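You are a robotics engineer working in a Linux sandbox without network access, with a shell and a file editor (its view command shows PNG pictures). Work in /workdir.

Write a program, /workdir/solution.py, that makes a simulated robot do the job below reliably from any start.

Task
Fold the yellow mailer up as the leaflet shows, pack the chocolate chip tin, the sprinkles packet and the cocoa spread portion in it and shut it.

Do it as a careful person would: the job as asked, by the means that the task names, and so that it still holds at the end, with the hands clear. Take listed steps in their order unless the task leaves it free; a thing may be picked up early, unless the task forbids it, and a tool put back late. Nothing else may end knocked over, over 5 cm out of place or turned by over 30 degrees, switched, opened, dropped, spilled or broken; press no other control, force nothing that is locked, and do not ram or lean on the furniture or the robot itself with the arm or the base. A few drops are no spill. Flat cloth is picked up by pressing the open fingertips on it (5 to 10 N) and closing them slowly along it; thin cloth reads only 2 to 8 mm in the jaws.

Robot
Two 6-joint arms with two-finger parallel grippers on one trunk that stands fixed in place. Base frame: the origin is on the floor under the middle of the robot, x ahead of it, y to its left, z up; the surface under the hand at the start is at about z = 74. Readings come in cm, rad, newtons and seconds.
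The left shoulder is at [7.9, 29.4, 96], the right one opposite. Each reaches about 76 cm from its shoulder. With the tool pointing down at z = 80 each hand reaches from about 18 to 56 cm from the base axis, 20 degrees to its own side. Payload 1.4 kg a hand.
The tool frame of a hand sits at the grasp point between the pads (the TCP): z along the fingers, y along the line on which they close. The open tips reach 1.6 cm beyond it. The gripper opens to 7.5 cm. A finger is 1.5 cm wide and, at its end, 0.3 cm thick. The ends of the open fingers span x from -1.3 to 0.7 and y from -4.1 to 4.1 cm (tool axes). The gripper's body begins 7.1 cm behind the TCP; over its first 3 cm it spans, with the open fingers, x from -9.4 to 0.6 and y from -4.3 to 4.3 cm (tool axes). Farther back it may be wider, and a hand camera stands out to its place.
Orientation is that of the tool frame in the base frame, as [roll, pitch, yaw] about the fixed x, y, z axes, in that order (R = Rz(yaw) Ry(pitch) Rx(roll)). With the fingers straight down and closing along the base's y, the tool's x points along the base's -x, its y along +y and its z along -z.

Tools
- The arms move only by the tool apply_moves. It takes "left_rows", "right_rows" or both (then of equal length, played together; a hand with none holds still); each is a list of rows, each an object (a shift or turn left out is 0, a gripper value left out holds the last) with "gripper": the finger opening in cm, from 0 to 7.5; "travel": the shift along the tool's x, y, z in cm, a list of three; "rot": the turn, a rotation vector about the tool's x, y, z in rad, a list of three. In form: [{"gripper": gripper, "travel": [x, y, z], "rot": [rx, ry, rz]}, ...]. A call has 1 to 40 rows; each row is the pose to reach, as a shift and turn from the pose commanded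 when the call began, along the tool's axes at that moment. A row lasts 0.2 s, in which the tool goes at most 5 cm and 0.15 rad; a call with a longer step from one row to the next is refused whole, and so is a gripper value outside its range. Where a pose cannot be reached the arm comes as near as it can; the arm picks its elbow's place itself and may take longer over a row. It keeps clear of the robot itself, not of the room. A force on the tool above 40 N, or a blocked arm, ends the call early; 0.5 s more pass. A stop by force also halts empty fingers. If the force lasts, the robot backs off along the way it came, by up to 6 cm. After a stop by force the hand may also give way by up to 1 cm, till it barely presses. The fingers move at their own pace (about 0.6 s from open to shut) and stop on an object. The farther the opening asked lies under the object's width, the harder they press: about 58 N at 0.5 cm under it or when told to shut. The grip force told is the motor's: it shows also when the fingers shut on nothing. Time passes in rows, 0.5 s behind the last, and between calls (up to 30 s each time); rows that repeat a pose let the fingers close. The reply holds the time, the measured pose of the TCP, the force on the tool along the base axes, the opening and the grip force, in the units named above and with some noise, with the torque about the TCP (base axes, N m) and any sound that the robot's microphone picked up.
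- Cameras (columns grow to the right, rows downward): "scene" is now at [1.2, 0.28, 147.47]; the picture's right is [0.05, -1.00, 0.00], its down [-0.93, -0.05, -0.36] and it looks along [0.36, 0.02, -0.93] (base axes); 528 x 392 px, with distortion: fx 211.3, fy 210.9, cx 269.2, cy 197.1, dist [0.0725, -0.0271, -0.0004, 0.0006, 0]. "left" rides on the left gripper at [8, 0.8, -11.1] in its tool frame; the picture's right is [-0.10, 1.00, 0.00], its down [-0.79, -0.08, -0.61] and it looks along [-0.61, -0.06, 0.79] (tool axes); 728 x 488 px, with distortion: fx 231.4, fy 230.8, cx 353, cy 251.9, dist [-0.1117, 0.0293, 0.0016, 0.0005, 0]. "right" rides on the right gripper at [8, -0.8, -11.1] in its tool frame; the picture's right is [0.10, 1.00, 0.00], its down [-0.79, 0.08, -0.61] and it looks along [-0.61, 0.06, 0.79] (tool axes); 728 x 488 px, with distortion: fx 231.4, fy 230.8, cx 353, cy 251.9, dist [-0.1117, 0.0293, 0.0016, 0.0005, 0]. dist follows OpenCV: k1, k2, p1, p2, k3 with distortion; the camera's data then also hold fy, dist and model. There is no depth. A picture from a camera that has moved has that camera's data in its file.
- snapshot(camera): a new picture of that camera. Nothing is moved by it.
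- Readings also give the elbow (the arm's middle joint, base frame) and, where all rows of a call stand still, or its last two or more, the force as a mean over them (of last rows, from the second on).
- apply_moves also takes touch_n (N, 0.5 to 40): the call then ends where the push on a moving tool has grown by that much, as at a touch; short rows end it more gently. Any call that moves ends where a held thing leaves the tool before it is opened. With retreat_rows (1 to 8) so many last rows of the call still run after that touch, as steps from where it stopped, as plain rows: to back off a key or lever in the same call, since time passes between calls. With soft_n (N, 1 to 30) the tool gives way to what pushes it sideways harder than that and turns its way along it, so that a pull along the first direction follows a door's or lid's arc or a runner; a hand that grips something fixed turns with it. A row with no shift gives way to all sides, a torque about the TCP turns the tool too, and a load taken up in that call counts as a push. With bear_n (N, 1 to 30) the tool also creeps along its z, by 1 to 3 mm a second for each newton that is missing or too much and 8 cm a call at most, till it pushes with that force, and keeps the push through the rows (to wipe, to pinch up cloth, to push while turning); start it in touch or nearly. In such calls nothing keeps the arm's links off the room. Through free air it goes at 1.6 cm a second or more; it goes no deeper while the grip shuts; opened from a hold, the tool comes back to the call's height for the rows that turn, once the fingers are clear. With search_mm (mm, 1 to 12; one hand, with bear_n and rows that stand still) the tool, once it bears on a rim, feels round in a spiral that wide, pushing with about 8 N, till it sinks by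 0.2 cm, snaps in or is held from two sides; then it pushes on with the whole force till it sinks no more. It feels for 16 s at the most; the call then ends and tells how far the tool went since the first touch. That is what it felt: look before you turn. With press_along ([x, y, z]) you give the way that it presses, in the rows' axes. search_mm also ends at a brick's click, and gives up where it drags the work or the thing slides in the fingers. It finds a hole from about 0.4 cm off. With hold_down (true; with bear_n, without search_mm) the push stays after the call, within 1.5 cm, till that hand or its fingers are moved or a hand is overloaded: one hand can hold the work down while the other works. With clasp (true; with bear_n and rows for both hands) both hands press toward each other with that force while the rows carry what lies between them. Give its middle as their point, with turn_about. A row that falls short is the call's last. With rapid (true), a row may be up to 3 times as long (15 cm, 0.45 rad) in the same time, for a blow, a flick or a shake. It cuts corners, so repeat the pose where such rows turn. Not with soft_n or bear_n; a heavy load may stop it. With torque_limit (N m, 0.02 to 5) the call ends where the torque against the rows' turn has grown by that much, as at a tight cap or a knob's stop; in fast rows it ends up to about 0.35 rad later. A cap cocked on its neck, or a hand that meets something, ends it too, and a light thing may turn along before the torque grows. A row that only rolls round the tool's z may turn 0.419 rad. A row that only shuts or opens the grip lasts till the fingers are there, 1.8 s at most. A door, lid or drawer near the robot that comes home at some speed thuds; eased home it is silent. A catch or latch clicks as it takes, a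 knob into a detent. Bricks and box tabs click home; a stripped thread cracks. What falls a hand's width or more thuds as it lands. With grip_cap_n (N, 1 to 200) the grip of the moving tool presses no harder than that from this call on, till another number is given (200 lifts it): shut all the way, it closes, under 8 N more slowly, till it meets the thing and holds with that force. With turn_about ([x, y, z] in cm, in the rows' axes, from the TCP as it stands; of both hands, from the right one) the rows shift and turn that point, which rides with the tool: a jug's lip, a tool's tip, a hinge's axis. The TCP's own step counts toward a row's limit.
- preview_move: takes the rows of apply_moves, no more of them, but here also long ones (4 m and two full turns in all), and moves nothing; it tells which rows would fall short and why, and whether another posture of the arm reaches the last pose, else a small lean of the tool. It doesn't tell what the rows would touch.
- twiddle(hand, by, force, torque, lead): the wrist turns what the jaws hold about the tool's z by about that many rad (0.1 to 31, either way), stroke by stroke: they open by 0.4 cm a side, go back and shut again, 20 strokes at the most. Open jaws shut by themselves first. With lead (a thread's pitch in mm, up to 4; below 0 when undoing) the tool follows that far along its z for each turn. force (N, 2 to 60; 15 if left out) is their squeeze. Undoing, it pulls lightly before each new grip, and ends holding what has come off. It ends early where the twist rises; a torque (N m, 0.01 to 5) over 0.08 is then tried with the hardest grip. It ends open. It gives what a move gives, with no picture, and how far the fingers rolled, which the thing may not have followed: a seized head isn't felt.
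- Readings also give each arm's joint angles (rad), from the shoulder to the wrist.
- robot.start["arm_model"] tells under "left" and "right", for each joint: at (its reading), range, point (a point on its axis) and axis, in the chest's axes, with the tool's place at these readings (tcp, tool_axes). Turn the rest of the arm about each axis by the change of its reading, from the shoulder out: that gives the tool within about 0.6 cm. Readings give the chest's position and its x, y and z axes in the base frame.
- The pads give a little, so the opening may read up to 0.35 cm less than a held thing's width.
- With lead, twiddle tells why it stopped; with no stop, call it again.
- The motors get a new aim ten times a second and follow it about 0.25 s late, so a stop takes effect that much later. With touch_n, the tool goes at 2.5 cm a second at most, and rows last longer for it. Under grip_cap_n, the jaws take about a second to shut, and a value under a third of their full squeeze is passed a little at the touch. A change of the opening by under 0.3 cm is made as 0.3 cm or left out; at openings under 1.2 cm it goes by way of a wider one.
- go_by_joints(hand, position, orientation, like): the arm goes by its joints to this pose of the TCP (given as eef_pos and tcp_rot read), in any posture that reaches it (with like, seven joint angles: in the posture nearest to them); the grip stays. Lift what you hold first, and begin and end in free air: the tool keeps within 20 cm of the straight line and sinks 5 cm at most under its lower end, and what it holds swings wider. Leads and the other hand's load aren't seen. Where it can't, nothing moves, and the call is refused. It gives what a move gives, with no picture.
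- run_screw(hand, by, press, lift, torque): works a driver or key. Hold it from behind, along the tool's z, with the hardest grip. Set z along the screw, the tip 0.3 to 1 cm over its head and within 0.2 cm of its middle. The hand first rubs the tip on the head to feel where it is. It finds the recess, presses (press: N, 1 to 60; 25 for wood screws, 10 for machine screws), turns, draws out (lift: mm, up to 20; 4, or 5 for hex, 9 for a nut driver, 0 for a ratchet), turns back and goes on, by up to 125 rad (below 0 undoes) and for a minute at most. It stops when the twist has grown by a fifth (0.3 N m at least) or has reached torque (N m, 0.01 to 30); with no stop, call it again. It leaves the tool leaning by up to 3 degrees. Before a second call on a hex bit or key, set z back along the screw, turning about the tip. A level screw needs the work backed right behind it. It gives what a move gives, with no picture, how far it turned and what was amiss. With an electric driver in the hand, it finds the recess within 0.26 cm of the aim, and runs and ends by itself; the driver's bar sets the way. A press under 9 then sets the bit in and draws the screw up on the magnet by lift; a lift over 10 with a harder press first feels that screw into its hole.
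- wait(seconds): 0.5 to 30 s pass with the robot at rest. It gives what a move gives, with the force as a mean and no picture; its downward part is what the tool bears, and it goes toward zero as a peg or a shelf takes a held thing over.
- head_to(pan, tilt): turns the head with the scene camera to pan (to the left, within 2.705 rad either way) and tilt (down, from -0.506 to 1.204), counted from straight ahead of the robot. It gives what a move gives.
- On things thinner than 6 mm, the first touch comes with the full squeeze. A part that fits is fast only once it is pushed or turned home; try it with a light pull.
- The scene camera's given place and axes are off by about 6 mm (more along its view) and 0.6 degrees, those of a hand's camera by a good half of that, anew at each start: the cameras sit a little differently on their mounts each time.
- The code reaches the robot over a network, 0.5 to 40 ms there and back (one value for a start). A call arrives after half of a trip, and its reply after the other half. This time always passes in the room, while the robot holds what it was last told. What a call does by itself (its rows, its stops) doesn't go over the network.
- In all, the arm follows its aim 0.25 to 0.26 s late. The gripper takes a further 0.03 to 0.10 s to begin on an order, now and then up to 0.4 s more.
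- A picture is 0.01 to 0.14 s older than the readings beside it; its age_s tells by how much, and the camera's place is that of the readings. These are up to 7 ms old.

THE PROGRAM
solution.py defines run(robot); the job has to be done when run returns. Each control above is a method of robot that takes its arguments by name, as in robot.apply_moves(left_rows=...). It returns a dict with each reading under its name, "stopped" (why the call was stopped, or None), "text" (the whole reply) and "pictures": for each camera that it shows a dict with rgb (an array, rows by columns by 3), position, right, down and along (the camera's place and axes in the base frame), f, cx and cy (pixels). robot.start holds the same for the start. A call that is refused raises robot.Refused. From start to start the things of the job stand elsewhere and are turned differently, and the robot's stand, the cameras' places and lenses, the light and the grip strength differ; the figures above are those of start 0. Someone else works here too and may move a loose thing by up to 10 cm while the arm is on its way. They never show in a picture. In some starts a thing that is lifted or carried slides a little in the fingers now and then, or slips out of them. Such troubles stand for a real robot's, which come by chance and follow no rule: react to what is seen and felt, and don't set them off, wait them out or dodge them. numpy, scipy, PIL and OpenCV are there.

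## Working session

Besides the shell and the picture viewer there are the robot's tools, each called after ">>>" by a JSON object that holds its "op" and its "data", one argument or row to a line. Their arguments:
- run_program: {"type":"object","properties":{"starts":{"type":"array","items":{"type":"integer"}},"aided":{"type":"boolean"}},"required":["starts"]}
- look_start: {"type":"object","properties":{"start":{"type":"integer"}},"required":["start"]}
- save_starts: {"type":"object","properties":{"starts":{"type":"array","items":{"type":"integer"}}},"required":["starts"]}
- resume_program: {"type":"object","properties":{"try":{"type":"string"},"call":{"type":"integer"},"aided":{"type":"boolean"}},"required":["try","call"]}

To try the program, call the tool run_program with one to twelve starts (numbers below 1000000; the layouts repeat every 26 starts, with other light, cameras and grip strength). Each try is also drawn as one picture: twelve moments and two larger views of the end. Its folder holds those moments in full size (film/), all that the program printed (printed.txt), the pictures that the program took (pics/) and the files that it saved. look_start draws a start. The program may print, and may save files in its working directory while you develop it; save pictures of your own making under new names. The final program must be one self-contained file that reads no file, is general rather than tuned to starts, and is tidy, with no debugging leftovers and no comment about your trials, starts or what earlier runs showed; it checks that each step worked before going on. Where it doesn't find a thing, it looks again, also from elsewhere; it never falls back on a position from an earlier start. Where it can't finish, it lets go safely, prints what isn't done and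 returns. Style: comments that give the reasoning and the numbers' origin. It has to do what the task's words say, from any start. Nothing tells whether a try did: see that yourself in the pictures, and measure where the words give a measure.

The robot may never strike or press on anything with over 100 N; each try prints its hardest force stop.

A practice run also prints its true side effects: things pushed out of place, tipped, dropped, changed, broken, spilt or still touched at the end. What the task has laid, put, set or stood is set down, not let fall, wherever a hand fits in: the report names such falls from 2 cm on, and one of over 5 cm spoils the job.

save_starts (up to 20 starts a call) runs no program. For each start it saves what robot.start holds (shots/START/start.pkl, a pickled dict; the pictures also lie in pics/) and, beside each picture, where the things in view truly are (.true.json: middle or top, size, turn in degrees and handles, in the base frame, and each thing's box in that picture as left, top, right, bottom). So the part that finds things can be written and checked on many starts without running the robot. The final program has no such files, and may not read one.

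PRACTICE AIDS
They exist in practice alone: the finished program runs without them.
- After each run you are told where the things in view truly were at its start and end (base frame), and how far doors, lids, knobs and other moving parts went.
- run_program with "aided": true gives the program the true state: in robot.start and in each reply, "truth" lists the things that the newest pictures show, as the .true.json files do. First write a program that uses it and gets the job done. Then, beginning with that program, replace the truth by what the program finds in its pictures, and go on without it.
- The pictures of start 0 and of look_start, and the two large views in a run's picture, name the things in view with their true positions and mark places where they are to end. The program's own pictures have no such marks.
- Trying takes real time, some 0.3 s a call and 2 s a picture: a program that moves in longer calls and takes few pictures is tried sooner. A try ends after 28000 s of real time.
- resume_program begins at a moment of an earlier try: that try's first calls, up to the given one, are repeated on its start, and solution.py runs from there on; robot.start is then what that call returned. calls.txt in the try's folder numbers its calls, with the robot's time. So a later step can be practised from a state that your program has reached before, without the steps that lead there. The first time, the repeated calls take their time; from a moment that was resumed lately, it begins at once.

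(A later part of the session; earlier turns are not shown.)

```bash
cd /workdir && cat src/a_geometry.py src/c_motion.py
```

```text
import cmath
import math
from functools import partial

import cv2
import numpy as np
from scipy.ndimage import map_coordinates
from scipy.spatial.transform import Rotation

# Units are cm, N and degrees; joint angles and rotation vectors are in rad.
TABLE = 74.0
HANDS = ('left', 'right')
EX, EY, EZ = np.eye(3)


class Failed(Exception):
    """A step could not be made to work."""


def vec(*values):
    return np.array(values, float)


def unit(v):
    return v / (np.linalg.norm(v, axis=-1, keepdims=True) + 1e-12)


def rotv(w):
    angle = np.sqrt(w[0] * w[0] + w[1] * w[1] + w[2] * w[2])
    if angle < 1e-12:
        return np.eye(3)
    x, y, z = np.asarray(w) / angle
    k = np.array([[0, -z, y], [z, 0, -x], [-y, x, 0]])
    return np.eye(3) + np.sin(angle) * k + (1 - np.cos(angle)) * k @ k


def logr(rot):
    return Rotation.from_matrix(rot).as_rotvec()


def turn(axis, degrees):
    return rotv(np.radians(degrees) * np.asarray(axis))


def wrap(degrees):
    return (degrees + 180.0) % 360.0 - 180.0


def sind(degrees):
    return np.sin(np.radians(degrees))


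def cosd(degrees):
    return np.cos(np.radians(degrees))


def heading(degrees):
    return vec(cosd(degrees), sind(degrees), 0)


def bearing(v):
    return np.degrees(np.arctan2(v[1], v[0]))


class Kinematics:
    """One arm, as robot.start['arm_model'] gives it."""
    JOINTS = [0, 1, 3, 4, 5, 6]     # the third of the seven readings never moves

    def __init__(self, start, hand):
        model = start['arm_model'][hand]
        origin, axes = np.array(start['chest position']), np.array(start['chest axes'])
        self.zero = np.array(model['at'])[self.JOINTS]
        self.limits = np.array(model['range'])[self.JOINTS]
        self.points = np.array(model['point'])[self.JOINTS] @ axes + origin
        self.axes = unit(np.array(model['axis'])[self.JOINTS] @ axes)
        self.tcp = np.array(model['tcp']) @ axes + origin
        self.tool = Rotation.from_matrix((np.array(model['tool_axes']) @ axes).T).as_matrix()
        # For the closed-form solution: joints 2 to 4 swing in one upright plane, in which points are
        # complex numbers, and the last two axes cross in the wrist.
        up = self.axes[0] * np.sign(self.axes[0][2])
        self.plane = np.array([unit(np.cross(self.axes[1], up)), self.axes[1], up])
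        wrist = self.points[5] + self.axes[5] * ((self.points[4] - self.points[5]) @ self.axes[5])
        self.wrist_in_tool = (wrist - self.tcp) @ self.tool
        self.knots = [complex(*(self.plane @ (p - self.points[0]))[::2])
                      for p in (*self.points[1:4], wrist)]
        self.hand = self.plane @ self.tool
        self.fifth = self.plane @ self.axes[4]

    def chain(self, q):
        """TCP, tool axes, and each joint's point and axis."""
        rot, shift, points, axes = np.eye(3), np.zeros(3), [], []
        for point, axis, angle in zip(self.points, self.axes, q - self.zero):
            points.append(rot @ point + shift)
            axes.append(rot @ axis)
            step = rotv(axis * angle)
            shift = shift + rot @ (point - step @ point)
            rot = rot @ step
        return rot @ self.tcp + shift, rot @ self.tool, np.array(points), np.array(axes)

    def pose(self, q):
        return self.chain(q)[:2]

    def jacobian(self, q):
        p, rot, points, axes = self.chain(q)
        return p, rot, np.vstack([np.cross(axes, p - points).T, axes.T])

    def solve(self, p, rot):
        """Joint angles for a pose, and the room left to the nearest limit (below 0: out of reach)."""
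        x, y, z = self.plane @ (p + rot @ self.wrist_in_tool - self.points[0])
        swing = math.atan2(y, x)
        hand = rotv((0, 0, -swing)) @ self.plane @ rot
        pitch = complex(*hand[::2, 2]) / complex(*self.hand[::2, 2])
        pitch /= abs(pitch) + 1e-12
        shoulder, elbow, cuff, wrist = self.knots
        upper, fore = elbow - shoulder, cuff - elbow
        span = complex(math.hypot(x, y), z) + (cuff - wrist) * pitch - shoulder
        cos = (abs(span) ** 2 - abs(upper) ** 2 - abs(fore) ** 2) / (2 * abs(upper) * abs(fore))
        bend = cmath.rect(1, -math.acos(min(1, max(-1, cos)))) / (fore / upper) * abs(fore / upper)
        lift = cmath.phase(span / (upper + fore * bend))
        fifth = complex(*self.fifth[::2]) * pitch
        across, before = hand[0] * fifth.real + hand[2] * fifth.imag, self.fifth @ self.hand
        q = self.zero + (
            swing * np.sign(self.axes[0][2]), -lift, -cmath.phase(bend),
            lift + cmath.phase(bend) - cmath.phase(pitch),
            (math.asin(min(1, max(-1, hand[1, 2]))) - math.asin(self.hand[1, 2]))
            * np.sign(np.cross(self.fifth, self.hand[:, 2])[1]),
            (math.atan2(before[1], before[0]) - math.atan2(across[1], across[0]))
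            * np.sign(self.axes[5] @ self.tool[:, 2]))
        middle = self.limits.mean(1)
        q = (q - middle + np.pi) % (2 * np.pi) - np.pi + middle
        return q, min((q - self.limits[:, 0]).min(), (self.limits[:, 1] - q).min(), 3 * (0.95 - cos))


# ---------------------------------------------------------------- the mailer
# The blank, measured in rectified hand-camera pictures. Its frame lies in the middle of the floor
# panel: u runs along the length, v toward the lid. Paired panels are keyed by (name, sign of u).
CARD = 0.15
HALF_LENGTH, HALF_DEPTH, HEIGHT = 9.57, 5.6, 6.0


def lay_out_blank():
    """For each panel: its parent, a point of its crease, the way it sticks out, its outline."""
    def both(half):
        return half + [(-u, v) for u, v in half[::-1]]

    panels = {
        'floor': (None, (0, 0), (0, 1), both([(9.57, -5.6), (9.57, 5.6)])),
        'front': ('floor', (0, -5.6), (0, -1), both([(9.35, -11.5), (9.35, -5.6)])),
        'back': ('floor', (0, 5.6), (0, 1), both([(9.35, 5.6), (9.35, 11.6)])),
        'lid': ('back', (0, 11.6), (0, 1), both([(8.75, 11.6), (8.75, 22.57)])),
        'flap': ('lid', (0, 22.57), (0, 1),
                 both([(8.17, 22.57), (8.17, 26.2), (7.6, 27.5), (6.3, 28.08)])),
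    }
    ear = [(9.35, 5.8), (13.9, 5.8), (14.3, 6.2), (14.3, 9.83), (11.93, 11.23), (9.35, 11.42)]
    wing = [(8.75, 11.75), (10, 12.05), (11, 12.67), (12, 13.67), (13, 15), (13.77, 16.4),
            (13.77, 20.27), (8.75, 22)]
    for s in (1, -1):
        for name, parent, outline in (
                ('front ear', 'front', [(u, -v) for u, v in ear]),
                ('back ear', 'back', ear),
                ('wing', 'lid', wing),
                ('outer', 'floor', [(9.57, -5.63), (15.6, -5.63), (15.6, 5.63), (9.57, 5.63)]),
                ('rim', ('outer', s), [(15.6, -5.33), (16.05, -5.33), (16.05, 5.33), (15.6, 5.33)]),
                ('inner', ('rim', s),
                 [(16.05, -5.33), (21.8, -5.08), (21.8, 5.08), (16.05, 5.33)])):
            panels[name, s] = (parent, (s * outline[0][0], 0), (s, 0),
                               [(s * u, v) for u, v in outline])
    return panels


class Panel:
    def __init__(self, parent, crease, out, outline):
        self.parent = parent
        self.crease, self.out = vec(*crease, 0), vec(*out, 0)
        self.axis = np.cross(self.out, EZ)      # a positive angle folds the panel up
        corners = np.c_[np.array(outline, float), np.zeros(len(outline))]
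        if np.cross(corners[1] - corners[0], corners[2] - corners[1])[2] < 0:
            corners = corners[::-1]
        self.corners = corners
        self.sides = np.roll(corners, -1, 0) - corners
        self.normals = unit(np.cross(self.sides, EZ))
        self.offsets = (self.normals * corners).sum(1)
        self.area = np.cross(corners, self.sides)[:, 2].sum() / 2


PANELS = {name: Panel(*spec) for name, spec in lay_out_blank().items()}
HINGES = list(PANELS)[1:]


def lineage(name):
    """The hinges that move a panel."""
    return [] if name == 'floor' else lineage(PANELS[name].parent) + [name]


class Mailer:
    """The blank at a place, with its creases at given angles."""

    def __init__(self, centre, axes, angles):
        self.centre, self.axes, self.angles = centre, axes, angles
        self.yaw = bearing(axes[:, 0])
        self.frames = {'floor': (centre, axes)}
        for name in HINGES:
            panel = PANELS[name]
            origin, rot = self.frames[panel.parent]
            folded = rot @ turn(panel.axis, angles[name])
            self.frames[name] = (origin + (rot - folded) @ panel.crease, folded)

    def at(self, u, v, z=0.0):
        return self.centre + self.axes @ vec(u, v, z)

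    def on(self, name, points):
        """Where points of a panel, given as they lie in the flat blank, now are."""
        origin, rot = self.frames[name]
        return origin + np.asarray(points, float) @ rot.T

    def outline(self, name):
        return self.on(name, PANELS[name].corners)

    def bent(self, angles):
        return Mailer(self.centre, self.axes, {**self.angles, **angles})

    def moved(self, centre, yaw):
        return Mailer(vec(centre[0], centre[1], self.centre[2]), turn(EZ, yaw), self.angles)

    def distance(self, points):
        """From each point to the nearest panel."""
        nearest = np.full(len(points), np.inf)
        for name, panel in PANELS.items():
            origin, rot = self.frames[name]
            local = (points - origin) @ rot
            beside = np.maximum((local @ panel.normals.T - panel.offsets).max(1), 0)
            nearest = np.minimum(nearest, np.hypot(beside, local[:, 2]))
        return nearest

    def trace(self, eye, targets):
        """The first panel (-1: none) on the ray to each target, and its depth (the target's is 1)."""
        first, depth = np.full(len(targets), -1), np.full(len(targets), np.inf)
        for i, (name, panel) in enumerate(PANELS.items()):
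            origin, rot = self.frames[name]
            start, rays = (eye - origin) @ rot, (targets - eye) @ rot
            t = -start[2] / np.where(abs(rays[:, 2]) < 1e-9, 1e-9, rays[:, 2])
            inside = ((start + t[:, None] * rays) @ panel.normals.T <= panel.offsets).all(1)
            hit = inside & (t > 0) & (t < depth)
            first[hit], depth[hit] = i, t[hit]
        return first, depth


# ---------------------------------------------------------------- moving
TIP = vec(0.1, 0, 1.6)      # the end of the shut fingers, in tool axes
OPEN, SHUT = 7.5, 0.0
SIDE = {'left': 1, 'right': -1}
OTHER = {'left': 'right', 'right': 'left'}


def hand_balls(opening):
    """The hand as balls (x, y, z, radius) in tool axes, measured in the cameras' pictures."""
    finger = [(0.1, 0.15, 1.2, 0.5), (-0.3, 0.25, 0.3, 0.8), (-0.6, 0.4, -0.9, 1.1),
              (-0.7, 0.6, -2.5, 1.2), (-2.7, 0.6, -2.5, 1.1), (-0.7, 1, -4.5, 1.3),
              (-3.2, 1, -4.5, 1.3), (-5.6, 1, -4.7, 1.3)]
    half = max(2.7, opening / 2 + 0.9)
    return np.array([(x, side * (opening / 2 + y), z, r) for x, y, z, r in finger for side in (1, -1)]
                    + [(x, y, -7.5, 1.8) for x in (-0.9, -4.4, -7.8) for y in (-half, 0, half)]
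                    + [(-4.4, 0, z, 3) for z in (-11, -14, -17)]
                    + [(2, 0, -12.3, 0.8), (5, 0, -12.3, 0.8), (9, 0, -12.3, 2.1)])


def tool_axes(camera, tilt=0.0, toward=0.0):
    """Fingers leaning `tilt` off straight down, pointing to the heading `toward`, with the camera
    as near as may be to the heading `camera`."""
    z = sind(tilt) * heading(toward) - cosd(tilt) * EZ
    x = unit(heading(camera) - z * (heading(camera) @ z))
    return np.array([x, np.cross(z, x), z]).T


class Aim:
    """A true pose of the tool, given by where one of its points is, and its push on the world."""

    def __init__(self, place, axes, point=TIP, force=(0, 0, 0)):
        self.p, self.axes, self.force = place - axes @ point, axes, np.array(force, float)

    @property
    def tip(self):
        return self.p + self.axes @ TIP

    def shifted(self, by, force=(0, 0, 0)):
        return Aim(self.tip + by, self.axes, force=force)

    def pushing(self, force):
        return self.shifted(0, force)

    def toward(self, other, t):
        return Aim(self.tip + t * (other.tip - self.tip),
                   self.axes @ rotv(t * logr(self.axes.T @ other.axes)),
                   force=self.force + t * (other.force - self.force))


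def stand_by_aim(hand):
    """Up and aside, out of the head camera's view of the work."""
    return Aim(vec(31, 42 * SIDE[hand], 96), tool_axes(180))


class Arms:
    """Moves the hands to true poses. The joints are springs with friction, so each command lies
    beyond its aim by the friction's lag and by the stretch that gives the wanted push."""
    STIFFNESS = vec(80, 80, 80, 10, 10, 10)     # N m per rad, from pressing on the table
    LAG = np.radians([0.3, 0.85, 0.6, 0.5, 0.5, 0.42])      # of a joint behind its last motion

    def __init__(self, robot, tracker):
        self.robot, self.tracker, self.reply = robot, tracker, robot.start
        self.command, self.aim, self.way, self.bias, self.goal = {}, {}, {}, {}, {}
        self.clicks = 0
        for hand in HANDS:
            self.way[hand] = np.zeros(6)
            self.start_afresh(hand)

    def joints(self, hand):
        return np.array(self.reply[hand + '_joint angles'])[Kinematics.JOINTS]

    def opening(self, hand):
        return self.reply[hand + '_width']

    def actual(self, hand):
        force = self.aim[hand].force if hand in self.aim else np.zeros(3)
        p, rot, _ = self.tracker.tool(hand, self.joints(hand), force)
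        return Aim(p, rot, np.zeros(3))

    def start_afresh(self, hand):
        """After a call that ended early, the command is about where the arm is."""
        self.goal[hand], self.bias[hand] = self.joints(hand), np.zeros(6)
        self.command[hand] = self.tracker.kin[hand].pose(self.goal[hand] + self.LAG * self.way[hand])
        self.aim[hand] = self.actual(hand)

    def room(self, hand, aims):
        """The least room to the joints' limits over these aims, in rad."""
        return min(self.tracker.joints_for(hand, aim.p, aim.axes)[1] for aim in aims)

    def balls(self, hand, q, opening):
        """The hand, the wrist's two motors and the forearm as balls in the base frame."""
        kin, balls = self.tracker.kin[hand], hand_balls(opening)
        p, rot, _ = self.tracker.tool(hand, q)
        _, _, points, axes = kin.chain(q)
        wrist = p + rot @ kin.wrist_in_tool
        back = axes[4] * np.sign((points[3] - wrist) @ axes[4])
        arm = [wrist + 3 * back, wrist + 6.5 * back] + [
            points[3] + t * (points[2] - points[3]) for t in np.arange(0, 0.8, 0.15)]
        return np.r_[p + balls[:, :3] @ rot.T, arm], np.r_[balls[:, 3], [3.3] * len(arm)]

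    def clearance(self, hand, q, opening, mailer, other=None):
        """The gap to the mailer, the other arm, the things on the table (none is over 2.5 cm high)
        and the plate that the arms stand on (it reaches to x = 16.3 and z = 86)."""
        points, radii = self.balls(hand, q, opening)
        other = OTHER[hand], self.goal[OTHER[hand]] if other is None else other
        theirs, their_radii = self.balls(*other, self.opening(other[0]))
        gaps = (mailer.distance(points), points[:, 2] - TABLE - 1,
                np.hypot(np.maximum(points[:, 0] - 16.3, 0), np.maximum(points[:, 2] - 86, 0)),
                (np.linalg.norm(points[:, None] - theirs, axis=-1) - their_radii).min(1))
        return (np.min(gaps, 0) - radii).min()

    def command_for(self, hand, aim):
        kin = self.tracker.kin[hand]
        q, room = self.tracker.joints_for(hand, aim.p, aim.axes, aim.force)
        if room < -0.02:
            raise Failed(f'the {hand} hand cannot reach {aim.tip.round()}')
        self.way[hand] = np.clip(self.way[hand] + (q - self.goal[hand]) / np.radians(0.3), -1, 1)
        self.goal[hand] = q
        _, rot, jac = kin.jacobian(q)
        torque = (jac[:3].T @ aim.force + jac[3:].T @ np.cross(rot @ TIP, aim.force)) / 100
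        q = q + torque / self.STIFFNESS + self.LAG * self.way[hand] + self.bias[hand]
        return kin.pose(np.clip(q, kin.limits[:, 0] + 0.01, kin.limits[:, 1] - 0.01))

    def move(self, paths, step=1.5, rest=2, grip=None, **options):
        """Play paths ({hand: aim or list of aims}, lists of one length) at `step` cm a row.
        `grip` gives a hand's opening: one for the whole path, or one for each aim."""
        paths = {hand: path if isinstance(path, list) else [path] for hand, path in paths.items()}
        rows, counts = {hand: [] for hand in paths}, []
        for aims in zip(*paths.values()):
            count = max(max(np.linalg.norm(aim.tip - self.aim[hand].tip) / step,
                            np.linalg.norm(logr(self.aim[hand].axes.T @ aim.axes)) / 0.11,
                            np.linalg.norm(aim.force - self.aim[hand].force) / 4, 1)
                        for hand, aim in zip(paths, aims))
            count = math.ceil(count - 1e-6)
            counts.append(count)
            for hand, aim in zip(paths, aims):
                rows[hand] += [self.command_for(hand, self.aim[hand].toward(aim, (i + 1) / count))
                               for i in range(count)]
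                self.aim[hand] = aim
        for hand in rows:
            rows[hand] += rows[hand][-1:] * rest
        jaws = {hand: np.interp(np.arange(len(rows[hand])) + 1, np.cumsum(counts),
                                np.broadcast_to(opening, len(counts)))
                for hand, opening in (grip or {}).items()}
        self.play(rows, jaws, options)

    def play(self, rows, jaws, options):
        """Send commanded poses, split so that no row and no call is too long."""
        fine, source, last = {hand: [] for hand in rows}, [], dict(self.command)
        for index, poses in enumerate(zip(*rows.values())):
            steps = {hand: (p - last[hand][0], logr(last[hand][1].T @ rot))
                     for hand, (p, rot) in zip(rows, poses)}
            count = max(int(max(np.linalg.norm(d) / 4.8, np.linalg.norm(w) / 0.145)) + 1
                        for d, w in steps.values())
            source += [index] * count
            for hand, (d, w) in steps.items():
                p, rot = last[hand]
                fine[hand] += [(p + d * t, rot @ rotv(w * t)) for t in np.arange(1, count + 1) / count]
                last[hand] = fine[hand][-1]
        total, done = len(next(iter(fine.values()))), 0
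        while done < total:
            # A call's turn is a rotation vector, which must stay short of half a turn.
            count = min(40, total - done)
            while any(np.linalg.norm(logr(self.command[hand][1].T @ rot)) > 2.5
                      for hand in fine for _, rot in fine[hand][done:done + count]):
                count -= 1
            call = {}
            for hand in fine:
                p0, rot0 = self.command[hand]
                call[hand + '_rows'] = [
                    {'travel': ((p - p0) @ rot0).tolist(), 'rot': logr(rot0.T @ rot).tolist(),
                     **({'gripper': float(jaws[hand][index])} if hand in jaws else {})}
                    for (p, rot), index in zip(fine[hand][done:done + count], source[done:])]
                self.command[hand] = fine[hand][done + count - 1]
            self.reply, done = self.robot.apply_moves(**call, **options), done + count
            text = self.reply['text']
            self.clicks += text.count('click')
            if self.reply['stopped'] or 'out of reach' in text or 'would meet' in text:
                for hand in fine:
                    self.start_afresh(hand)
                raise Failed(self.reply['stopped'] or 'an arm fell short of its path')

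    def settle(self, hand, within=0.15):
        """Nudge the joints until the fingertips are this near their aim (in free air)."""
        aim = self.aim[hand]
        for _ in range(4):
            if np.linalg.norm(self.actual(hand).tip - aim.tip) < within:
                break
            self.goal[hand] = self.tracker.joints_for(hand, aim.p, aim.axes, aim.force)[0]
            error = self.goal[hand] - self.joints(hand)
            off = abs(error) > np.radians([0.08, 0.08, 0.08, 0.25, 0.25, 0.5])
            onward = off & (error * self.way[hand] > 0.9 * abs(error))
            self.bias[hand] = np.clip(self.bias[hand] + 0.7 * error * onward, -0.02, 0.02)
            self.way[hand] = np.where(off, np.sign(error), self.way[hand])
            self.move({hand: aim}, rest=1)

    def follow(self, hand, aims, openings=SHUT):
        """Step along aims against a springy load. A leaning hand yields a centimetre to 1.4 N, so
        what the fingertips lag behind is added to the push, up to 4 N."""
        extra = np.zeros(3)
        for aim, opening in zip(aims, np.broadcast_to(openings, len(aims))):
            self.move({hand: aim.pushing(aim.force + extra)}, step=0.8, rest=1, grip={hand: opening})
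            extra += aim.tip - self.actual(hand).tip
            extra *= 4 / max(4, np.linalg.norm(extra))

    def route(self, hand, aim, opening, mailer):
        """Joint angles on the way to an aim: straight if that is clear, else over or around."""
        def joints(pose):
            q, room = self.tracker.joints_for(hand, pose.p, pose.axes)
            return q if room > -0.02 else None

        start, end = self.goal[hand], joints(aim)
        if end is None:
            raise Failed(f'the {hand} hand cannot reach {aim.tip.round()}')
        here, aside = self.aim[hand], stand_by_aim(hand)
        middle = Aim(*self.tracker.tool(hand, (start + end) / 2)[:2], np.zeros(3))
        detours = [[]]
        for by in (5, 10, 15):
            for way in (EZ, vec(0, 0.8 * SIDE[hand], 0.6), vec(-0.7, 0, 0.7)):
                out, back = here.shifted(by * way), aim.shifted(by * way)
                detours += [[middle.shifted(by * way)], [out, back], [out, aside, back]]
        enough = min([2.5] + [self.clearance(hand, q, opening, mailer) - 0.3 for q in (start, end)])
        best = (-np.inf, None)
        for detour in detours:
            knots = [start] + [q for q in map(joints, detour) if q is not None] + [end]
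            path = [a + (b - a) * t for a, b in zip(knots, knots[1:]) for t in np.linspace(
                0, 1, math.ceil((abs(b - a) / vec(6, 8, 8, 10, 9, 9)).max() * 88) + 2)[1:]]
            gap = min(self.clearance(hand, q, opening, mailer) for q in path)
            if gap > best[0]:
                best = (gap, path)
            if gap >= enough:
                break
        return best[1]

    def swing(self, targets, grip=None):
        """Go to far aims along lines of the joints, which no joint limit can block."""
        mailer, grip = self.tracker.mailer(), grip or {}
        paths = {hand: self.route(hand, aim, max(self.opening(hand), grip.get(hand, 0)), mailer)
                 for hand, aim in targets.items()}
        count = max(map(len, paths.values()))
        for hand, path in paths.items():
            self.bias[hand] *= 0.5
            paths[hand] = ([Aim(*self.tracker.tool(hand, q)[:2], np.zeros(3)) for q in path[:-1]]
                           + [targets[hand]] * (count - len(path) + 1))
        self.move(paths, step=4.5, grip=grip)

    def set_grip(self, hand, opening, **options):
        self.move({hand: self.aim[hand]}, rest=3, grip={hand: opening}, **options)

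    def view(self, camera):
        picture = self.robot.snapshot(camera=camera)['pictures'][camera]
        if camera == 'scene':
            view = View(camera, picture)
        else:
            view = View(camera, picture, (self.joints(camera), self.aim[camera].force))
            self.tracker.new_posture(camera, self.joints(camera))
        self.tracker.place(view)
        return view
```

```bash
cd /workdir && cat src/b_vision.py; cat dev/harness.py dev/xf.py dev/build.sh dev/o.sh dev/ed.py
```

```text
# ---------------------------------------------------------------- pictures
DARK = 75       # brightness under which a pixel is taken for a gripper


class View:
    """A picture with its lens and the best guess of the camera's pose."""

    def __init__(self, camera, picture, joints=None):
        self.camera, self.joints, self.rgb = camera, joints, picture['rgb']
        self.told = (np.array(picture['position'], float),
                     np.array([picture['right'], picture['down'], picture['along']]).T)
        self.eye, self.axes = self.told
        self.focal = vec(picture['f'], picture.get('fy', picture['f']))
        self.middle = vec(picture['cx'], picture['cy'])
        self.dist = np.array(picture.get('dist', [0] * 5), float)
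        self.size = self.rgb.shape[1::-1]
        self.smooth = cv2.GaussianBlur(self.rgb.astype(np.float32), (0, 0), 0.7)
        red, green, blue = self.smooth.transpose(2, 0, 1)
        self.light = self.smooth.max(2)
        # The card reads 0.6 to 0.9 in any light, the wooden top 0.15 to 0.35, grey things 0.
        self.yellow = (np.minimum(red, 1.15 * green) - blue) / (red + 10)
        # +1 for card, -1 for anything else, 0 where a gripper may hide it.
        self.card = np.clip((self.yellow - 0.45) * 10, -np.float32(self.light > DARK), 1)

    def project(self, points):
        local = (np.asarray(points, float) - self.eye) @ self.axes
        xy = local[..., :2] / np.maximum(local[..., 2:], 0.05)
        x, y = xy[..., 0], xy[..., 1]
        k1, k2, p1, p2, k3 = self.dist
        r = np.minimum(x * x + y * y, 4.5)      # the lens model holds only inside the picture
        radial = 1 + k1 * r + k2 * r * r + k3 * r ** 3
        bent = np.stack([x * radial + 2 * p1 * x * y + p2 * (r + 2 * x * x),
                         y * radial + p1 * (r + 2 * y * y) + 2 * p2 * x * y], -1)
        return bent * self.focal + self.middle

    def sees(self, points, border=2):
        pixels = self.project(points)
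        ahead = (points - self.eye) @ self.axes[:, 2] > 3
        return ahead & ((pixels >= border) & (pixels < np.array(self.size) - border)).all(-1)

    @staticmethod
    def read(image, pixels):
        return map_coordinates(image, [pixels[..., 1], pixels[..., 0]], order=1, cval=0.0)

    def from_above(self, image, xs, ys, z=TABLE):
        """The picture laid out on a level plane, rows along x; and where it is in view."""
        grid = np.stack(np.meshgrid(xs, ys, [z], indexing='ij'), -1)[:, :, 0]
        pixels = self.project(grid).astype(np.float32)
        return cv2.remap(image, pixels[..., 0], pixels[..., 1], cv2.INTER_LINEAR), self.sees(grid)

    def agreement(self, mailer):
        """Square centimetres of card within the mailer's outline, less those of anything else."""
        mask = np.zeros(self.size[::-1], np.uint8)
        for name, panel in PANELS.items():
            # The lens bends straight edges, so each is drawn in four pieces.
            points = panel.corners[:, None] + panel.sides[:, None] * np.arange(4)[:, None] / 4
            pixels = self.project(mailer.on(name, points.reshape(-1, 3))).clip(-2000, 3000)
            cv2.fillPoly(mask, [np.round(pixels * 8).astype(np.int32)], 1, shift=3)
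        square = np.linalg.svd([mailer.centre - self.eye])[2][1:]       # a square cm that faces the eye
        return self.card[mask > 0].sum() / abs(np.linalg.det(
            self.project(mailer.centre + square) - self.project(mailer.centre)))


def sample_edges():
    """Points every 0.5 cm along the panels' edges, as (panel, point, direction)."""
    owners, points, ways = [], [], []
    for i, (name, panel) in enumerate(PANELS.items()):
        for corner, side in zip(panel.corners, panel.sides):
            length = np.linalg.norm(side)
            if length < 1:
                continue
            for t in np.linspace(0.3, length - 0.3, int(2 * length)) / length:
                point = corner + t * side
                if name == 'front' and abs(point[0]) < 1.5 and point[1] < -11:
                    continue        # the thumb notch
                owners.append(i)
                points.append(point)
                ways.append(side / length)
    return np.array(owners), np.array(points), np.array(ways)


EDGE_OWNER, EDGE_POINT, EDGE_WAY = sample_edges()
MOVES = np.array([[hinge in lineage(name) for hinge in HINGES] for name in PANELS])


class Tracker:
    """One Kalman filter over the mailer's pose, its crease angles, and the errors of the cameras
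    and arms. Fitting the mailer's edges in a hand picture thus also tells where that hand truly is.
    """
    POSE, ANGLES, HEAD = slice(0, 6), slice(6, 22), slice(22, 28)
    SIZE = 76
    # Links give way under load, in rad per N m (fitted to pictures of a pressing hand).
    FLEX = vec(0.65, 0.65, 0.65, 5.7, 5.7, 5.7) / 1000
    MIDDLE = vec(40, 0, TABLE)

    def __init__(self, start):
        self.kin = {hand: Kinematics(start, hand) for hand in HANDS}
        self.x, spread = np.zeros(self.SIZE), np.zeros(self.SIZE)
        self.x[2] = TABLE + CARD / 2
        spread[self.POSE], spread[self.ANGLES] = [3, 3, 0.03, 0.002, 0.002, 0.1], 0.002
        spread[self.HEAD] = [0.6, 0.6, 1.0] + [0.01] * 3
        self.parts, self.lens, self.last_joints = {}, {}, {}
        for hand, first in zip(HANDS, (28, 52)):
            # Joint zeros, the arm's foot, the camera's mount, and the rest, which varies with posture.
            part = {key: slice(first + 6 * i, first + 6 * i + 6)
                    for i, key in enumerate(('joints', 'foot', 'mount', 'local'))}
            spread[part['joints']] = np.radians([1, 1, 1.5, 2.5, 2, 2.5])
            spread[part['foot']] = [0.8] * 3 + [0.01] * 3
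            spread[part['mount']] = [0.3] * 3 + [0.006] * 3
            spread[part['local']] = [0.15] * 3 + [0.005] * 3
            self.parts[hand] = part
            p = np.array(start[hand + '_eef_pos'])
            rot = Rotation.from_euler('xyz', start[hand + '_tcp_rot']).as_matrix()
            eye, axes = View(hand, start['pictures'][hand]).told
            self.lens[hand] = ((eye - p) @ rot, rot.T @ axes)
        self.spread = spread
        self.cov = np.diag(spread ** 2)
        # The fingertips are known to be only some millimetres off over the table.
        for hand, side in zip(HANDS, (1, -1)):
            kin = self.kin[hand]
            q, _ = kin.solve(vec(42, 10 * side, 80), np.diag([-1.0, 1, -1]))
            self.update(self.tool(hand, q)[2][:3], kin.pose(q)[0] - self.tool(hand, q)[0], 0.4)

    def update(self, jac, error, sigma):
        gain = self.cov @ jac.T @ np.linalg.inv(jac @ self.cov @ jac.T + sigma ** 2 * np.eye(len(jac)))
        self.x = self.x + gain @ error
        self.cov = self.cov - gain @ jac @ self.cov

    def assume(self, index, value, sigma):
        self.x[index] = value
        self.cov[index, :] = self.cov[:, index] = 0
        self.cov[index, index] = sigma ** 2

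    def expect_pose(self, centre, yaw, shift, swing):
        for index, value, sigma in ((0, centre[0], shift), (1, centre[1], shift),
                                    (5, np.radians(yaw), np.radians(swing))):
            self.assume(index, value, sigma)

    def expect_angle(self, name, angle, sigma):
        self.assume(6 + HINGES.index(name), np.radians(angle), np.radians(sigma))

    def loosen(self, shift, swing, hinges):
        """The mailer has been touched. It may have moved by about this much, and a folded crease
        stays wherever it is left within some 10 degrees."""
        self.cov[[0, 1, 5], [0, 1, 5]] += vec(shift, shift, np.radians(swing)) ** 2
        for index in (6 + HINGES.index(name) for name in hinges):
            self.cov[index, index] += np.radians(5 if self.x[index] > 0.3 else 1) ** 2

    def mailer(self):
        x = self.x
        return Mailer(x[:3].copy(), rotv(vec(x[3], x[4], 0)) @ rotv(vec(0, 0, x[5])),
                      dict(zip(HINGES, np.degrees(x[self.ANGLES]))))

    def sag(self, hand, q, force):
        """How far the links bend under the gripper's weight (10 N) and its push on the world."""
        p, rot, points, axes = self.kin[hand].chain(q)
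        moments = np.cross(p - 8 * rot[:, 2] - points, -10 * EZ) - np.cross(p - points, force)
        return self.FLEX * (moments * axes).sum(1) / 100

    def tool(self, hand, q, force=np.zeros(3)):
        """The true TCP and tool axes at these readings, and how they shift and turn with the state."""
        part = self.parts[hand]
        foot, local = self.x[part['foot']], self.x[part['local']]
        p, rot, jac = self.kin[hand].jacobian(q + self.x[part['joints']] + self.sag(hand, q, force))
        twist = np.zeros((6, self.SIZE))
        twist[:, part['joints']] = jac
        twist[:, part['foot']] = twist[:, part['local']] = np.eye(6)
        twist[:3, part['foot'].start + 3:part['foot'].stop] = np.cross(np.eye(3), p - self.MIDDLE).T
        return (p + foot[:3] + np.cross(foot[3:], p - self.MIDDLE) + local[:3],
                rotv(foot[3:] + local[3:]) @ rot, twist)

    def joints_for(self, hand, p, rot, force=np.zeros(3)):
        """The readings at which the tool truly has this pose, and the room to the joints' limits."""
        part = self.parts[hand]
        foot, local = self.x[part['foot']], self.x[part['local']]
        q, room = self.kin[hand].solve(p - foot[:3] - np.cross(foot[3:], p - self.MIDDLE) - local[:3],
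                                       rotv(-foot[3:] - local[3:]) @ rot)
        return q - self.x[part['joints']] - self.sag(hand, q, force), room

    def place(self, view):
        """Give a view its best pose; returns how that shifts and turns with the state."""
        if view.camera == 'scene':
            eye, axes = view.told
            error, twist = self.x[self.HEAD], np.zeros((6, self.SIZE))
            view.eye, view.axes = eye + axes @ error[:3], axes @ rotv(error[3:])
            twist[:, self.HEAD] = np.kron(np.eye(2), axes)
            return twist
        p, rot, twist = self.tool(view.camera, *view.joints)
        (eye, axes), mount = self.lens[view.camera], self.parts[view.camera]['mount']
        view.eye = p + rot @ (eye + self.x[mount][:3])
        view.axes = rot @ rotv(self.x[mount][3:]) @ axes
        twist[:3] += np.cross(twist[3:].T, view.eye - p).T
        twist[:, mount] = np.kron(np.eye(2), rot)
        return twist

    def new_posture(self, hand, q):
        """The posture's own error is forgotten over about a radian of joint travel."""
        keep = np.exp(-np.linalg.norm(q - self.last_joints.get(hand, q)))
        self.last_joints[hand], part = q, self.parts[hand]['local']
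        self.x[part] *= keep
        self.cov[part, :] *= keep
        self.cov[:, part] *= keep
        self.cov[part, part] += np.diag((1 - keep ** 2) * self.spread[part] ** 2)

    def find_fingertips(self, views, opening):
        """The fingertips ride with the camera, so their place in the picture shows its mount.
        Only they are dark in all of its pictures."""
        view, light = views[-1], np.max([view.light for view in views], 0)
        hand = view.camera
        for side in (1, -1):
            twist = self.place(view)
            p, rot, tool_twist = self.tool(hand, *view.joints)
            tip = p + rot @ vec(0.6, side * (opening / 2 + 0.2), 1.6)
            pixel = view.project(tip)
            x, y = np.round(pixel).astype(int) - 18
            patch = cv2.resize(light[y:y + 36, x:x + 36], None, fx=4, fy=4)
            bright, dark = np.median(patch[:16]), np.percentile(patch[100:], 10)
            _, labels = cv2.connectedComponents((patch < (bright + dark) / 2).astype(np.uint8))
            rows, columns = np.nonzero(labels == np.bincount(labels[-1])[1:].argmax() + 1
                                       if labels[-1].any() else labels < 0)
            if bright < dark + 70 or not len(rows) or not 8 < rows.min() < 120:
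                continue
            if np.ptp(columns[rows < rows.min() + 16]) > 44:
                continue        # something dark lies right behind the tip
            seen = vec(columns[rows < rows.min() + 8].mean() + 0.5, rows.min()) / 4 - 0.5 + (x, y)
            slope = (view.project(tip + 0.01 * np.eye(3)) - pixel).T / 0.01
            motion = (tool_twist[:3] + np.cross(tool_twist[3:].T, tip - p).T
                      - twist[:3] - np.cross(twist[3:].T, tip - view.eye).T)
            jac, error = slope @ motion, seen - pixel
            if error @ np.linalg.solve(jac @ self.cov @ jac.T + np.eye(2), error) < 4 ** 2:
                self.update(jac, error, 0.5)

    def edge_errors(self, view, mailer, cov, widest):
        """How far the picture's card edges lie from the model's, in pixels across the edge."""
        twist = self.place(view)
        rots = np.array([mailer.frames[name][1] for name in PANELS])[EDGE_OWNER]
        origins = np.array([mailer.frames[name][0] for name in PANELS])[EDGE_OWNER]
        points = origins + np.einsum('nij,nj->ni', rots, EDGE_POINT)
        keep = np.nonzero(view.sees(points))[0]
        points, rots, owner = points[keep], rots[keep], EDGE_OWNER[keep]
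        ways = np.einsum('nij,nj->ni', rots, EDGE_WAY[keep])
        across = unit(np.cross(ways, points - view.eye))
        across *= np.sign((across * np.cross(ways, rots[:, :, 2])).sum(1))[:, None]
        pixel_size = np.linalg.norm(points - view.eye, axis=1) / view.focal[0]
        step = across * pixel_size[:, None]
        inside, behind, beyond = (mailer.trace(view.eye, points + k * step)[0] for k in (-1.5, 1.5, 4))
        # Against other card an edge shows by shading, if the two faces look different ways.
        faces = np.array([rot[:, 2] * np.sign((view.eye - origin) @ rot[:, 2])
                          for origin, rot in mailer.frames.values()])
        shaded = (faces[owner] * faces[behind]).sum(1) < 0.7
        keep = (inside == owner) & (behind == beyond) & ((behind < 0) | shaded)
        points, rots, owner, behind, ways, step, pixel_size = (
            a[keep] for a in (points, rots, owner, behind, ways, step, pixel_size))
        outline, lighter = behind < 0, faces[behind, 2] - faces[owner, 2]

        pixels = view.project(points)
        slope = np.stack([view.project(points + 0.01 * e) - pixels for e in np.eye(3)], -1) / 0.01
        along = np.einsum('nij,nj->ni', slope, ways)
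        normal = unit(along[:, ::-1] * [-1, 1])
        normal *= np.sign(np.einsum('ni,nij,nj->n', normal, slope, step))[:, None]
        pull = np.einsum('ni,nij->nj', normal, slope)
        jac = -np.c_[pull, np.cross(points - view.eye, pull)] @ twist
        jac[:, self.POSE] = np.c_[pull, np.cross(points - mailer.centre, pull)]
        for i, name in enumerate(HINGES):
            panel = PANELS[name]
            lever = np.cross(points - mailer.on(name, panel.crease), pull)
            jac[:, 6 + i] = MOVES[owner, i] * (lever @ (mailer.frames[name][1] @ panel.axis))

        reach = np.clip(2.5 * np.sqrt(((jac @ cov) * jac).sum(1)) + 2, 3, widest)
        offsets = np.arange(-widest - 2, widest + 2.1, 0.5)
        line = pixels[:, None] + offsets[:, None] * normal[:, None]
        yellow, light = view.read(view.yellow, line), view.read(view.light, line)
        fade = (yellow[:, 2:-6] - yellow[:, 6:-2]) * ((light[:, 8:] > DARK) & (yellow[:, 8:] < 0.5))
        rise = np.log((light[:, 6:-2] + 20) / (light[:, 2:-6] + 20))
        rise = np.where(abs(lighter[:, None]) > 0.5, rise * np.sign(lighter)[:, None], abs(rise))
        rise *= (yellow[:, 8:] > 0.45) & (np.minimum(light[:, :-8], light[:, 8:]) > 0.8 * DARK)
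        drop = np.where(outline[:, None], fade, rise) * (yellow[:, :-8] > 0.45)
        offsets = offsets[4:-4]
        score = drop * np.exp(-(offsets / reach[:, None]) ** 2) * (abs(offsets) <= reach[:, None])
        best, each = np.clip(score.argmax(1), 1, len(offsets) - 2), np.arange(len(points))
        before, peak, after = (drop[each, best + k] for k in (-1, 0, 1))
        error = offsets[best] + 0.5 * np.clip(
            0.5 * (before - after) / np.minimum(before - 2 * peak + after, -1e-6), -1, 1)
        error -= outline * CARD / 2 * abs((pull * rots[:, :, 2]).sum(1))
        good = (peak > 0.1) & (score.max(1) > 0)
        # Half a pixel of noise and half a millimetre of model error; shading is half as sure.
        sigma = np.hypot(0.5, 0.05 / pixel_size) * (2 - outline)
        in_the_open = outline & (light[:, light.shape[1] // 2 + 6] > DARK)
        return jac[good], error[good], sigma[good], reach[good], good[in_the_open]

    def fit(self, views):
        """Fit the state to the card's edges, searching ever closer to them. Returns the share of
        the outline that was found."""
        prior, knowledge, cov = self.x.copy(), np.linalg.inv(self.cov), self.cov
        for share, widest in ((1, 36), (0.4, 24), (0.15, 16), (0.05, 10), (0.01, 6), (0, 4), (0, 4)):
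            mailer = self.mailer()
            found = [self.edge_errors(view, mailer, share * self.cov + cov * (share < 1), widest)
                     for view in views]
            jac, error, sigma, reach, seen = (np.concatenate(a) for a in zip(*found))
            step, scale = np.zeros(self.SIZE), np.maximum(sigma, reach / 4)
            for _ in range(8):
                # Neighbouring points err alike, so about five count as one.
                weight = 0.2 / (scale ** 2 + (error - jac @ step) ** 2)
                info = knowledge + (jac.T * weight) @ jac
                step = np.linalg.solve(info, jac.T @ (weight * error) + knowledge @ (prior - self.x))
            self.x, cov = self.x + step, np.linalg.inv(info)
        self.cov = (cov + cov.T) / 2
        for view in views:
            self.place(view)
        return seen.sum() / max(len(seen), 1)

    def survey(self, views, hinges):
        """Edges are found only near where they are expected. So after the fit each of these creases
        is also tried at every other angle, and if one suits the pictures better, it is fitted anew."""
        def agreement(shape):
            return sum(view.agreement(shape) for view in views)

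        before, found = (self.x.copy(), self.cov.copy()), {}
        self.fit(views)
        mailer = self.mailer()
        for name in hinges:
            # Another angle has to explain a quarter of the panel, and more the farther off it is.
            score, angle = max((agreement(mailer.bent({name: a})) - 0.03 * abs(a - mailer.angles[name]), a)
                               for a in range(0, 121, 8))
            if score > agreement(mailer) + max(PANELS[name].area / 4, 6):
                found[name] = angle
                mailer = mailer.bent(found)
        if found:
            self.x, self.cov = before
            for name, angle in found.items():
                self.expect_angle(name, angle, 6)
            self.fit(views)


def search_mailer(view, mailer, yaws):
    """The mailer moved to where it covers most card, by trying every place at these yaws; and
    that match, which is 1 if it covers nothing else."""
    cell = 0.5
    xs, ys = np.arange(-10, 115, cell), np.arange(-75, 75, cell)
    card, seen = view.from_above(view.card, xs, ys)
    half, best = int(32 / cell), (None, -1)
    for yaw in yaws:
        shape, turned = np.zeros((2 * half + 1, 2 * half + 1), np.float32), mailer.moved(mailer.centre, yaw)
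        for name in PANELS:
            rays = turned.outline(name) - view.eye
            corners = view.eye + rays * (TABLE - view.eye[2]) / rays[:, 2:] - mailer.centre
            cv2.fillConvexPoly(shape, np.round((corners[:, 1::-1] / cell + half) * 16).astype(np.int32), 1, shift=4)
        match = cv2.matchTemplate(card * seen, shape, cv2.TM_CCORR) / shape.sum()
        i, j = np.unravel_index(match.argmax(), match.shape)
        if match[i, j] > best[1]:
            best = (mailer.moved((xs[i + half], ys[j + half]), yaw), match[i, j])
    return best


def find_table_edge(view):
    """The near edge's x straight ahead: the line where dim floor gives way to bright wood."""
    xs, ys = np.arange(15, 52, 0.2), np.arange(-40, 40.1, 1.0)
    colour, seen = view.from_above(view.rgb.astype(np.float32), xs, ys)
    light, warm = colour.max(2), colour[..., 0] - colour[..., 2]
    rise = np.clip(light[6:] - light[:-6], 0, 120) * (warm[6:] > 12) * (warm[6:] < 110) * seen[:-6]
    rise = cv2.blur(rise.astype(np.float32), (1, 3))
    best = (20, None)
    for slope in np.arange(-0.15, 0.151, 0.005):
        rows = np.arange(len(rise))[:, None] + slope * ys / 0.2
        score = map_coordinates(rise, [rows, np.indices(rows.shape)[1]], order=1).mean(1)
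        if score.max() > best[0]:
            best = (score.max(), xs[score.argmax() + 3])
    return best[1]


# ---- dev harness
import pickle,base64,builtins,traceback,time
np.set_printoptions(precision=2,suppress=True,linewidth=200)
_f=open('out.txt','w',buffering=1)
def print(*a,**k): builtins.print(*a,file=_f,**k)
SH={'right front ear':('front ear',1),'left front ear':('front ear',-1),'right back ear':('back ear',1),'left back ear':('back ear',-1),'front wall':'front','back wall':'back','right outer wall':('outer',1),'left outer wall':('outer',-1),'right wall top':('rim',1),'left wall top':('rim',-1),'right inner wall':('inner',1),'left inner wall':('inner',-1),'lid':'lid','tuck flap':'flap','right lid wing':('wing',1),'left lid wing':('wing',-1)}
def sn(k): return k if isinstance(k,str) else {'front ear':'fe','back ear':'be','outer':'o','rim':'t','inner':'i','wing':'w'}[k[0]]+'-+'[k[1]>0]
WATCH=True
class Spy:
    def __init__(s,robot): s._r=robot; s.start=robot.start; s.n=0; s.log=[]; s.Refused=robot.Refused; s.ang={}; s.fresh=set(); s.pose=None; s.items={}; s.note(robot.start); s.job=None; s.last=robot.start
    def note(s,r):
        if r.get('truth'): s.fresh=set()
        for t in r.get('truth') or []:
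            if t['name']=='yellow mailer': s.pose=(t['centre'],t['yaw'],t['tilt'])
            elif t['name'][14:] in SH and 'now' in t: s.ang[SH[t['name'][14:]]]=t['now']; s.fresh.add(SH[t['name'][14:]])
            elif 'centre' in t: s.items[t['name']]=t
    def __getattr__(s,name):
        def call(**k):
            old=s.pose; r=getattr(s._r,name)(**k); s.n+=1; s.note(r)
            if WATCH and old and (np.hypot(*(np.array(old[0])-s.pose[0])[:2])>.45 or abs(old[1]-s.pose[1])>2):
                fr=[f.name for f in traceback.extract_stack()[:-1] if f.name not in('g','play','run','trial','<module>')][-3:]; print('   moved',s.n,fr,s.pose)
            extra=[l for l in r.get('text','').split('\n') if l and not l.startswith(('t:','left_','right_','left j','right j','chest','head'))]
            if name in('apply_moves','go_by_joints') and (extra or r['stopped']): print('   !',s.n,r['stopped'],extra)
            if name=='apply_moves' and s.job:
                A=s.job.arms; A.reply=r; B=[body(s.job.tracker.kin[h],h,A.actual(h).p,A.actual(h).axes,A.opening(h)) for h in HANDS]; g=gap(*B)
                if g[0]<1.5: print('   hands close',s.n,float(g[0]),*g[1:])
            if name=='snapshot' and s.job:
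                T=s.job.tracker; c=k['camera']; A=s.job.arms
                s.log.append(dict(n=s.n,camera=c,joints=None if c=='scene' else (A.joints(c),A.aim[c].force),x=T.x.copy(),cov=T.cov.copy(),ang=dict(s.ang),fresh=set(s.fresh),pose=s.pose,items=dict(s.items),hands={h:(A.actual(h).p,A.actual(h).axes,A.opening(h)) for h in HANDS}))
            if 't' in r: s.last=r
            return r
        return call
    def say(s,*a):
        print(f"#{s.n} t{s.last['t']:.0f}",*a,'|',s.pose,' '.join(f"{sn(k)}={v:.0f}"+('' if k in s.fresh else '?') for k,v in s.ang.items() if abs(v)>1.5))
def keep(job,label):
    r=job.robot; st=dict(n=r.n,tracker={k:v for k,v in job.tracker.__dict__.items() if k!='kin'},kin={h:job.tracker.kin[h].__dict__ for h in HANDS},
        arms={k:v for k,v in job.arms.__dict__.items() if k not in('robot','tracker','reply','aim','move')},aim={h:a.__dict__ for h,a in job.arms.aim.items()},
        job={k:v for k,v in job.__dict__.items() if k not in('robot','tracker','arms','views') and not callable(v)},spy=(r.ang,r.pose,r.items))
    pickle.dump(st,open(f'state_{r.n}.pkl','wb')); label and r.say('KEEP',label)
def begin(robot):
    r=Spy(robot)
    if not RESUME: job=Job(r); r.job=job; return job
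    st=pickle.loads(base64.b64decode(RESUME)); r.n=st['n']; r.ang,r.pose,r.items=st['spy']; r.note(robot.start)
    def mk(c,d): o=c.__new__(c); o.__dict__.update(d); return o
    T=mk(Tracker,st['tracker']); T.kin={h:mk(Kinematics,d) for h,d in st['kin'].items()}
    A=mk(Arms,st['arms']); A.robot,A.tracker,A.reply=r,T,robot.start; A.aim={h:mk(Aim,d) for h,d in st['aim'].items()}
    job=mk(Job,st['job']); job.robot,job.tracker,job.arms,job.views=r,T,A,[]; r.job=job; return job
def use_truth(job,pose=False):
    r=job.robot
    for k in r.fresh: job.tracker.expect_angle(k,r.ang[k],.5)
    if pose: job.tracker.expect_pose(r.pose[0],r.pose[1],.5,1)
def est(job,*a):
    m=job.tracker.mailer(); job.robot.say(*a,'est',m.centre[:2],round(wrap(m.yaw),1),' '.join(f"{sn(k)}={v:.0f}" for k,v in m.angles.items() if abs(v)>2.5))
def tipat(job,h):
    m=job.tracker.mailer(); a=job.arms.actual(h)
    return f"{h[0]} uvz {(a.tip-m.centre)@m.axes} err {a.tip-job.arms.aim[h].tip} f {job.arms.aim[h].force.round(1)} F {np.round(job.arms.reply[h+'_wrist_force']).astype(int)} w {job.arms.opening(h)}"
def trace(job,*names):
    for n in names:
        def mk(f,n):
            def g(*a,**k):
                x=f(*a,**k); est(job,n,*[y for y in a if isinstance(y,(str,int))]); return x
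            return g
        setattr(job,n,mk(getattr(job,n),n))
def run(robot):
    job=begin(robot)
    try: trial(job)
    except Exception: print('\n'.join(l for l in traceback.format_exc().split('\n')[-14:] if '~~' not in l and '^^' not in l))
    pickle.dump(job.robot.log,open('log.pkl','wb'))
def chatty(job,hand,*names):
    A,r=job.arms,job.robot; mv=A.move
    def move(*a,**k):
        mv(*a,**k); print(' ',r.n,tipat(job,hand),' '.join(f"{sn(n)}={r.ang.get(n,0):.0f}"+('' if n in r.fresh else '?') for n in names),r.pose)
    A.move=move
def filmy(job,hand,cams,*names):
    A,r=job.arms,job.robot; mv=A.move
    def move(*a,**k):
        mv(*a,**k)
        for c in cams: A.view(c)
        print(' ',r.n,tipat(job,hand),' '.join(f"{sn(n)}={r.ang.get(n,0):.0f}"+('' if n in r.fresh else '?') for n in names),r.pose)
    A.move=move
def diff(job):
    r,m=job.robot,job.mailer
    e=' '.join(f"{sn(k)}={v:.0f}"+(f"/{m.angles[k]:.0f}" if abs(v-m.angles[k])>2.5 else '')+('' if k in r.fresh else '?') for k,v in r.ang.items() if max(abs(v),abs(m.angles[k]))>4 and (k in job.free or abs(v-90)>9))
    return f"({r.pose[0][0]},{r.pose[0][1]}){r.pose[1]:.0f}"+(f" tilt{r.pose[2]}" if r.pose[2] else '')+f" e{np.linalg.norm(m.centre[:2]-r.pose[0][:2]):.1f}/{wrap(m.yaw-r.pose[1]):.0f} {e}"
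def itemsay(job,name):
    r=job.robot; t=r.items.get(name)
    if not t: return ''
    l=(np.array(t['centre'])-r.pose[0])@turn(EZ,r.pose[1])
    return f" in{l.round(1)} {wrap(t['yaw']-r.pose[1]):.0f} t{t['tilt']}" if abs(l[0])<10 and abs(l[1])<7 else f" at{t['centre']} {t['yaw']} t{t['tilt']}"
def full(job,upto=99,tries=2):
    global WATCH; WATCH=False
    r=job.robot; steps=job.plan(); first=getattr(job,'stage',0)
    if first: job.take_stock()
    for i,(words,act,done) in list(enumerate(steps))[first:upto]:
        def act2():
            act2.n+=1
            if act2.n>1: print(f'   AGAIN #{r.n}',words,diff(job),*[itemsay(job,it.name) for it in ITEMS if it.name in words])
            try: act()
            except (Failed,r.Refused) as e: print(f'   TROUBLE #{r.n}',words,str(e)[:150],[f.name for f in traceback.extract_tb(e.__traceback__)][1:-1]); raise
        act2.n=0
        try: job.achieve(act2,done,tries)
        finally: print(f"{i} #{r.n} t{r.last['t']:.0f}",words.replace('the ',''),diff(job),*[itemsay(job,it.name) for it in ITEMS if it.name in words or 'shut' in words])
        job.stage=i+1; keep(job,None)
def chunky(job,hand,cams,n,*names):
    """split long single-hand paths in chunks of n aims, with pictures"""
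    A,r=job.arms,job.robot; mv=A.move
    def say():
        for c in cams: r.snapshot(camera=c)
        print(' ',r.n,tipat(job,hand),' '.join(f"{sn(n)}={r.ang.get(n,0):.0f}"+('' if n in r.fresh else '?') for n in names),r.pose[0][:2],r.pose[1],r.pose[2] or '')
    def move(paths,**k):
        p=paths.get(hand)
        if len(paths)==1 and isinstance(p,list) and len(p)>n:
            g=(k.get('grip') or {}).get(hand)
            for i in range(0,len(p),n):
                kk=dict(k)
                if g is not None: kk['grip']={hand:np.broadcast_to(g,len(p))[i:i+n]}
                mv({hand:p[i:i+n]},**kk); say()
        else: mv(paths,**k); say()
    A.move=move
def plain(job): job.arms.__dict__.pop('move',None)
def trial(job): full(job)
#!/bin/sh
# dev/build.sh dev/xN.py [RUNPREFIX CALL]
cd /workdir; cat src/*.py dev/body.py dev/harness.py $1 > solution.py
if [ -n "$2" ]; then echo "RESUME='$(base64 -w0 runs/$2*/state_$3.pkl)'" >> solution.py; else echo "RESUME=None" >> solution.py; fi
python3 -c "import ast;ast.parse(open('solution.py').read())"
#!/bin/sh
cd /workdir; for d in $(ls -d runs/* | tail -${1:-1}); do echo "== $d"; cat $d/out.txt; done
class F:
    def __init__(s,p): s.p='src/'+p+'.py'; s.s=open(s.p).read()
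    def rep(s,a,b):
        assert s.s.count(a)==1,(s.s.count(a),a); s.s=s.s.replace(a,b); s.save()
    def cut(s,a,b,new=''):
        i=s.s.index(a); j=s.s.index(b,i); s.s=s.s[:i]+new+s.s[j:]; s.save()
    def save(s): open(s.p,'w').write(s.s)
J,V,M,I,G=map(F,('e_job','b_vision','c_motion','b_vision_items','a_geometry'))
```

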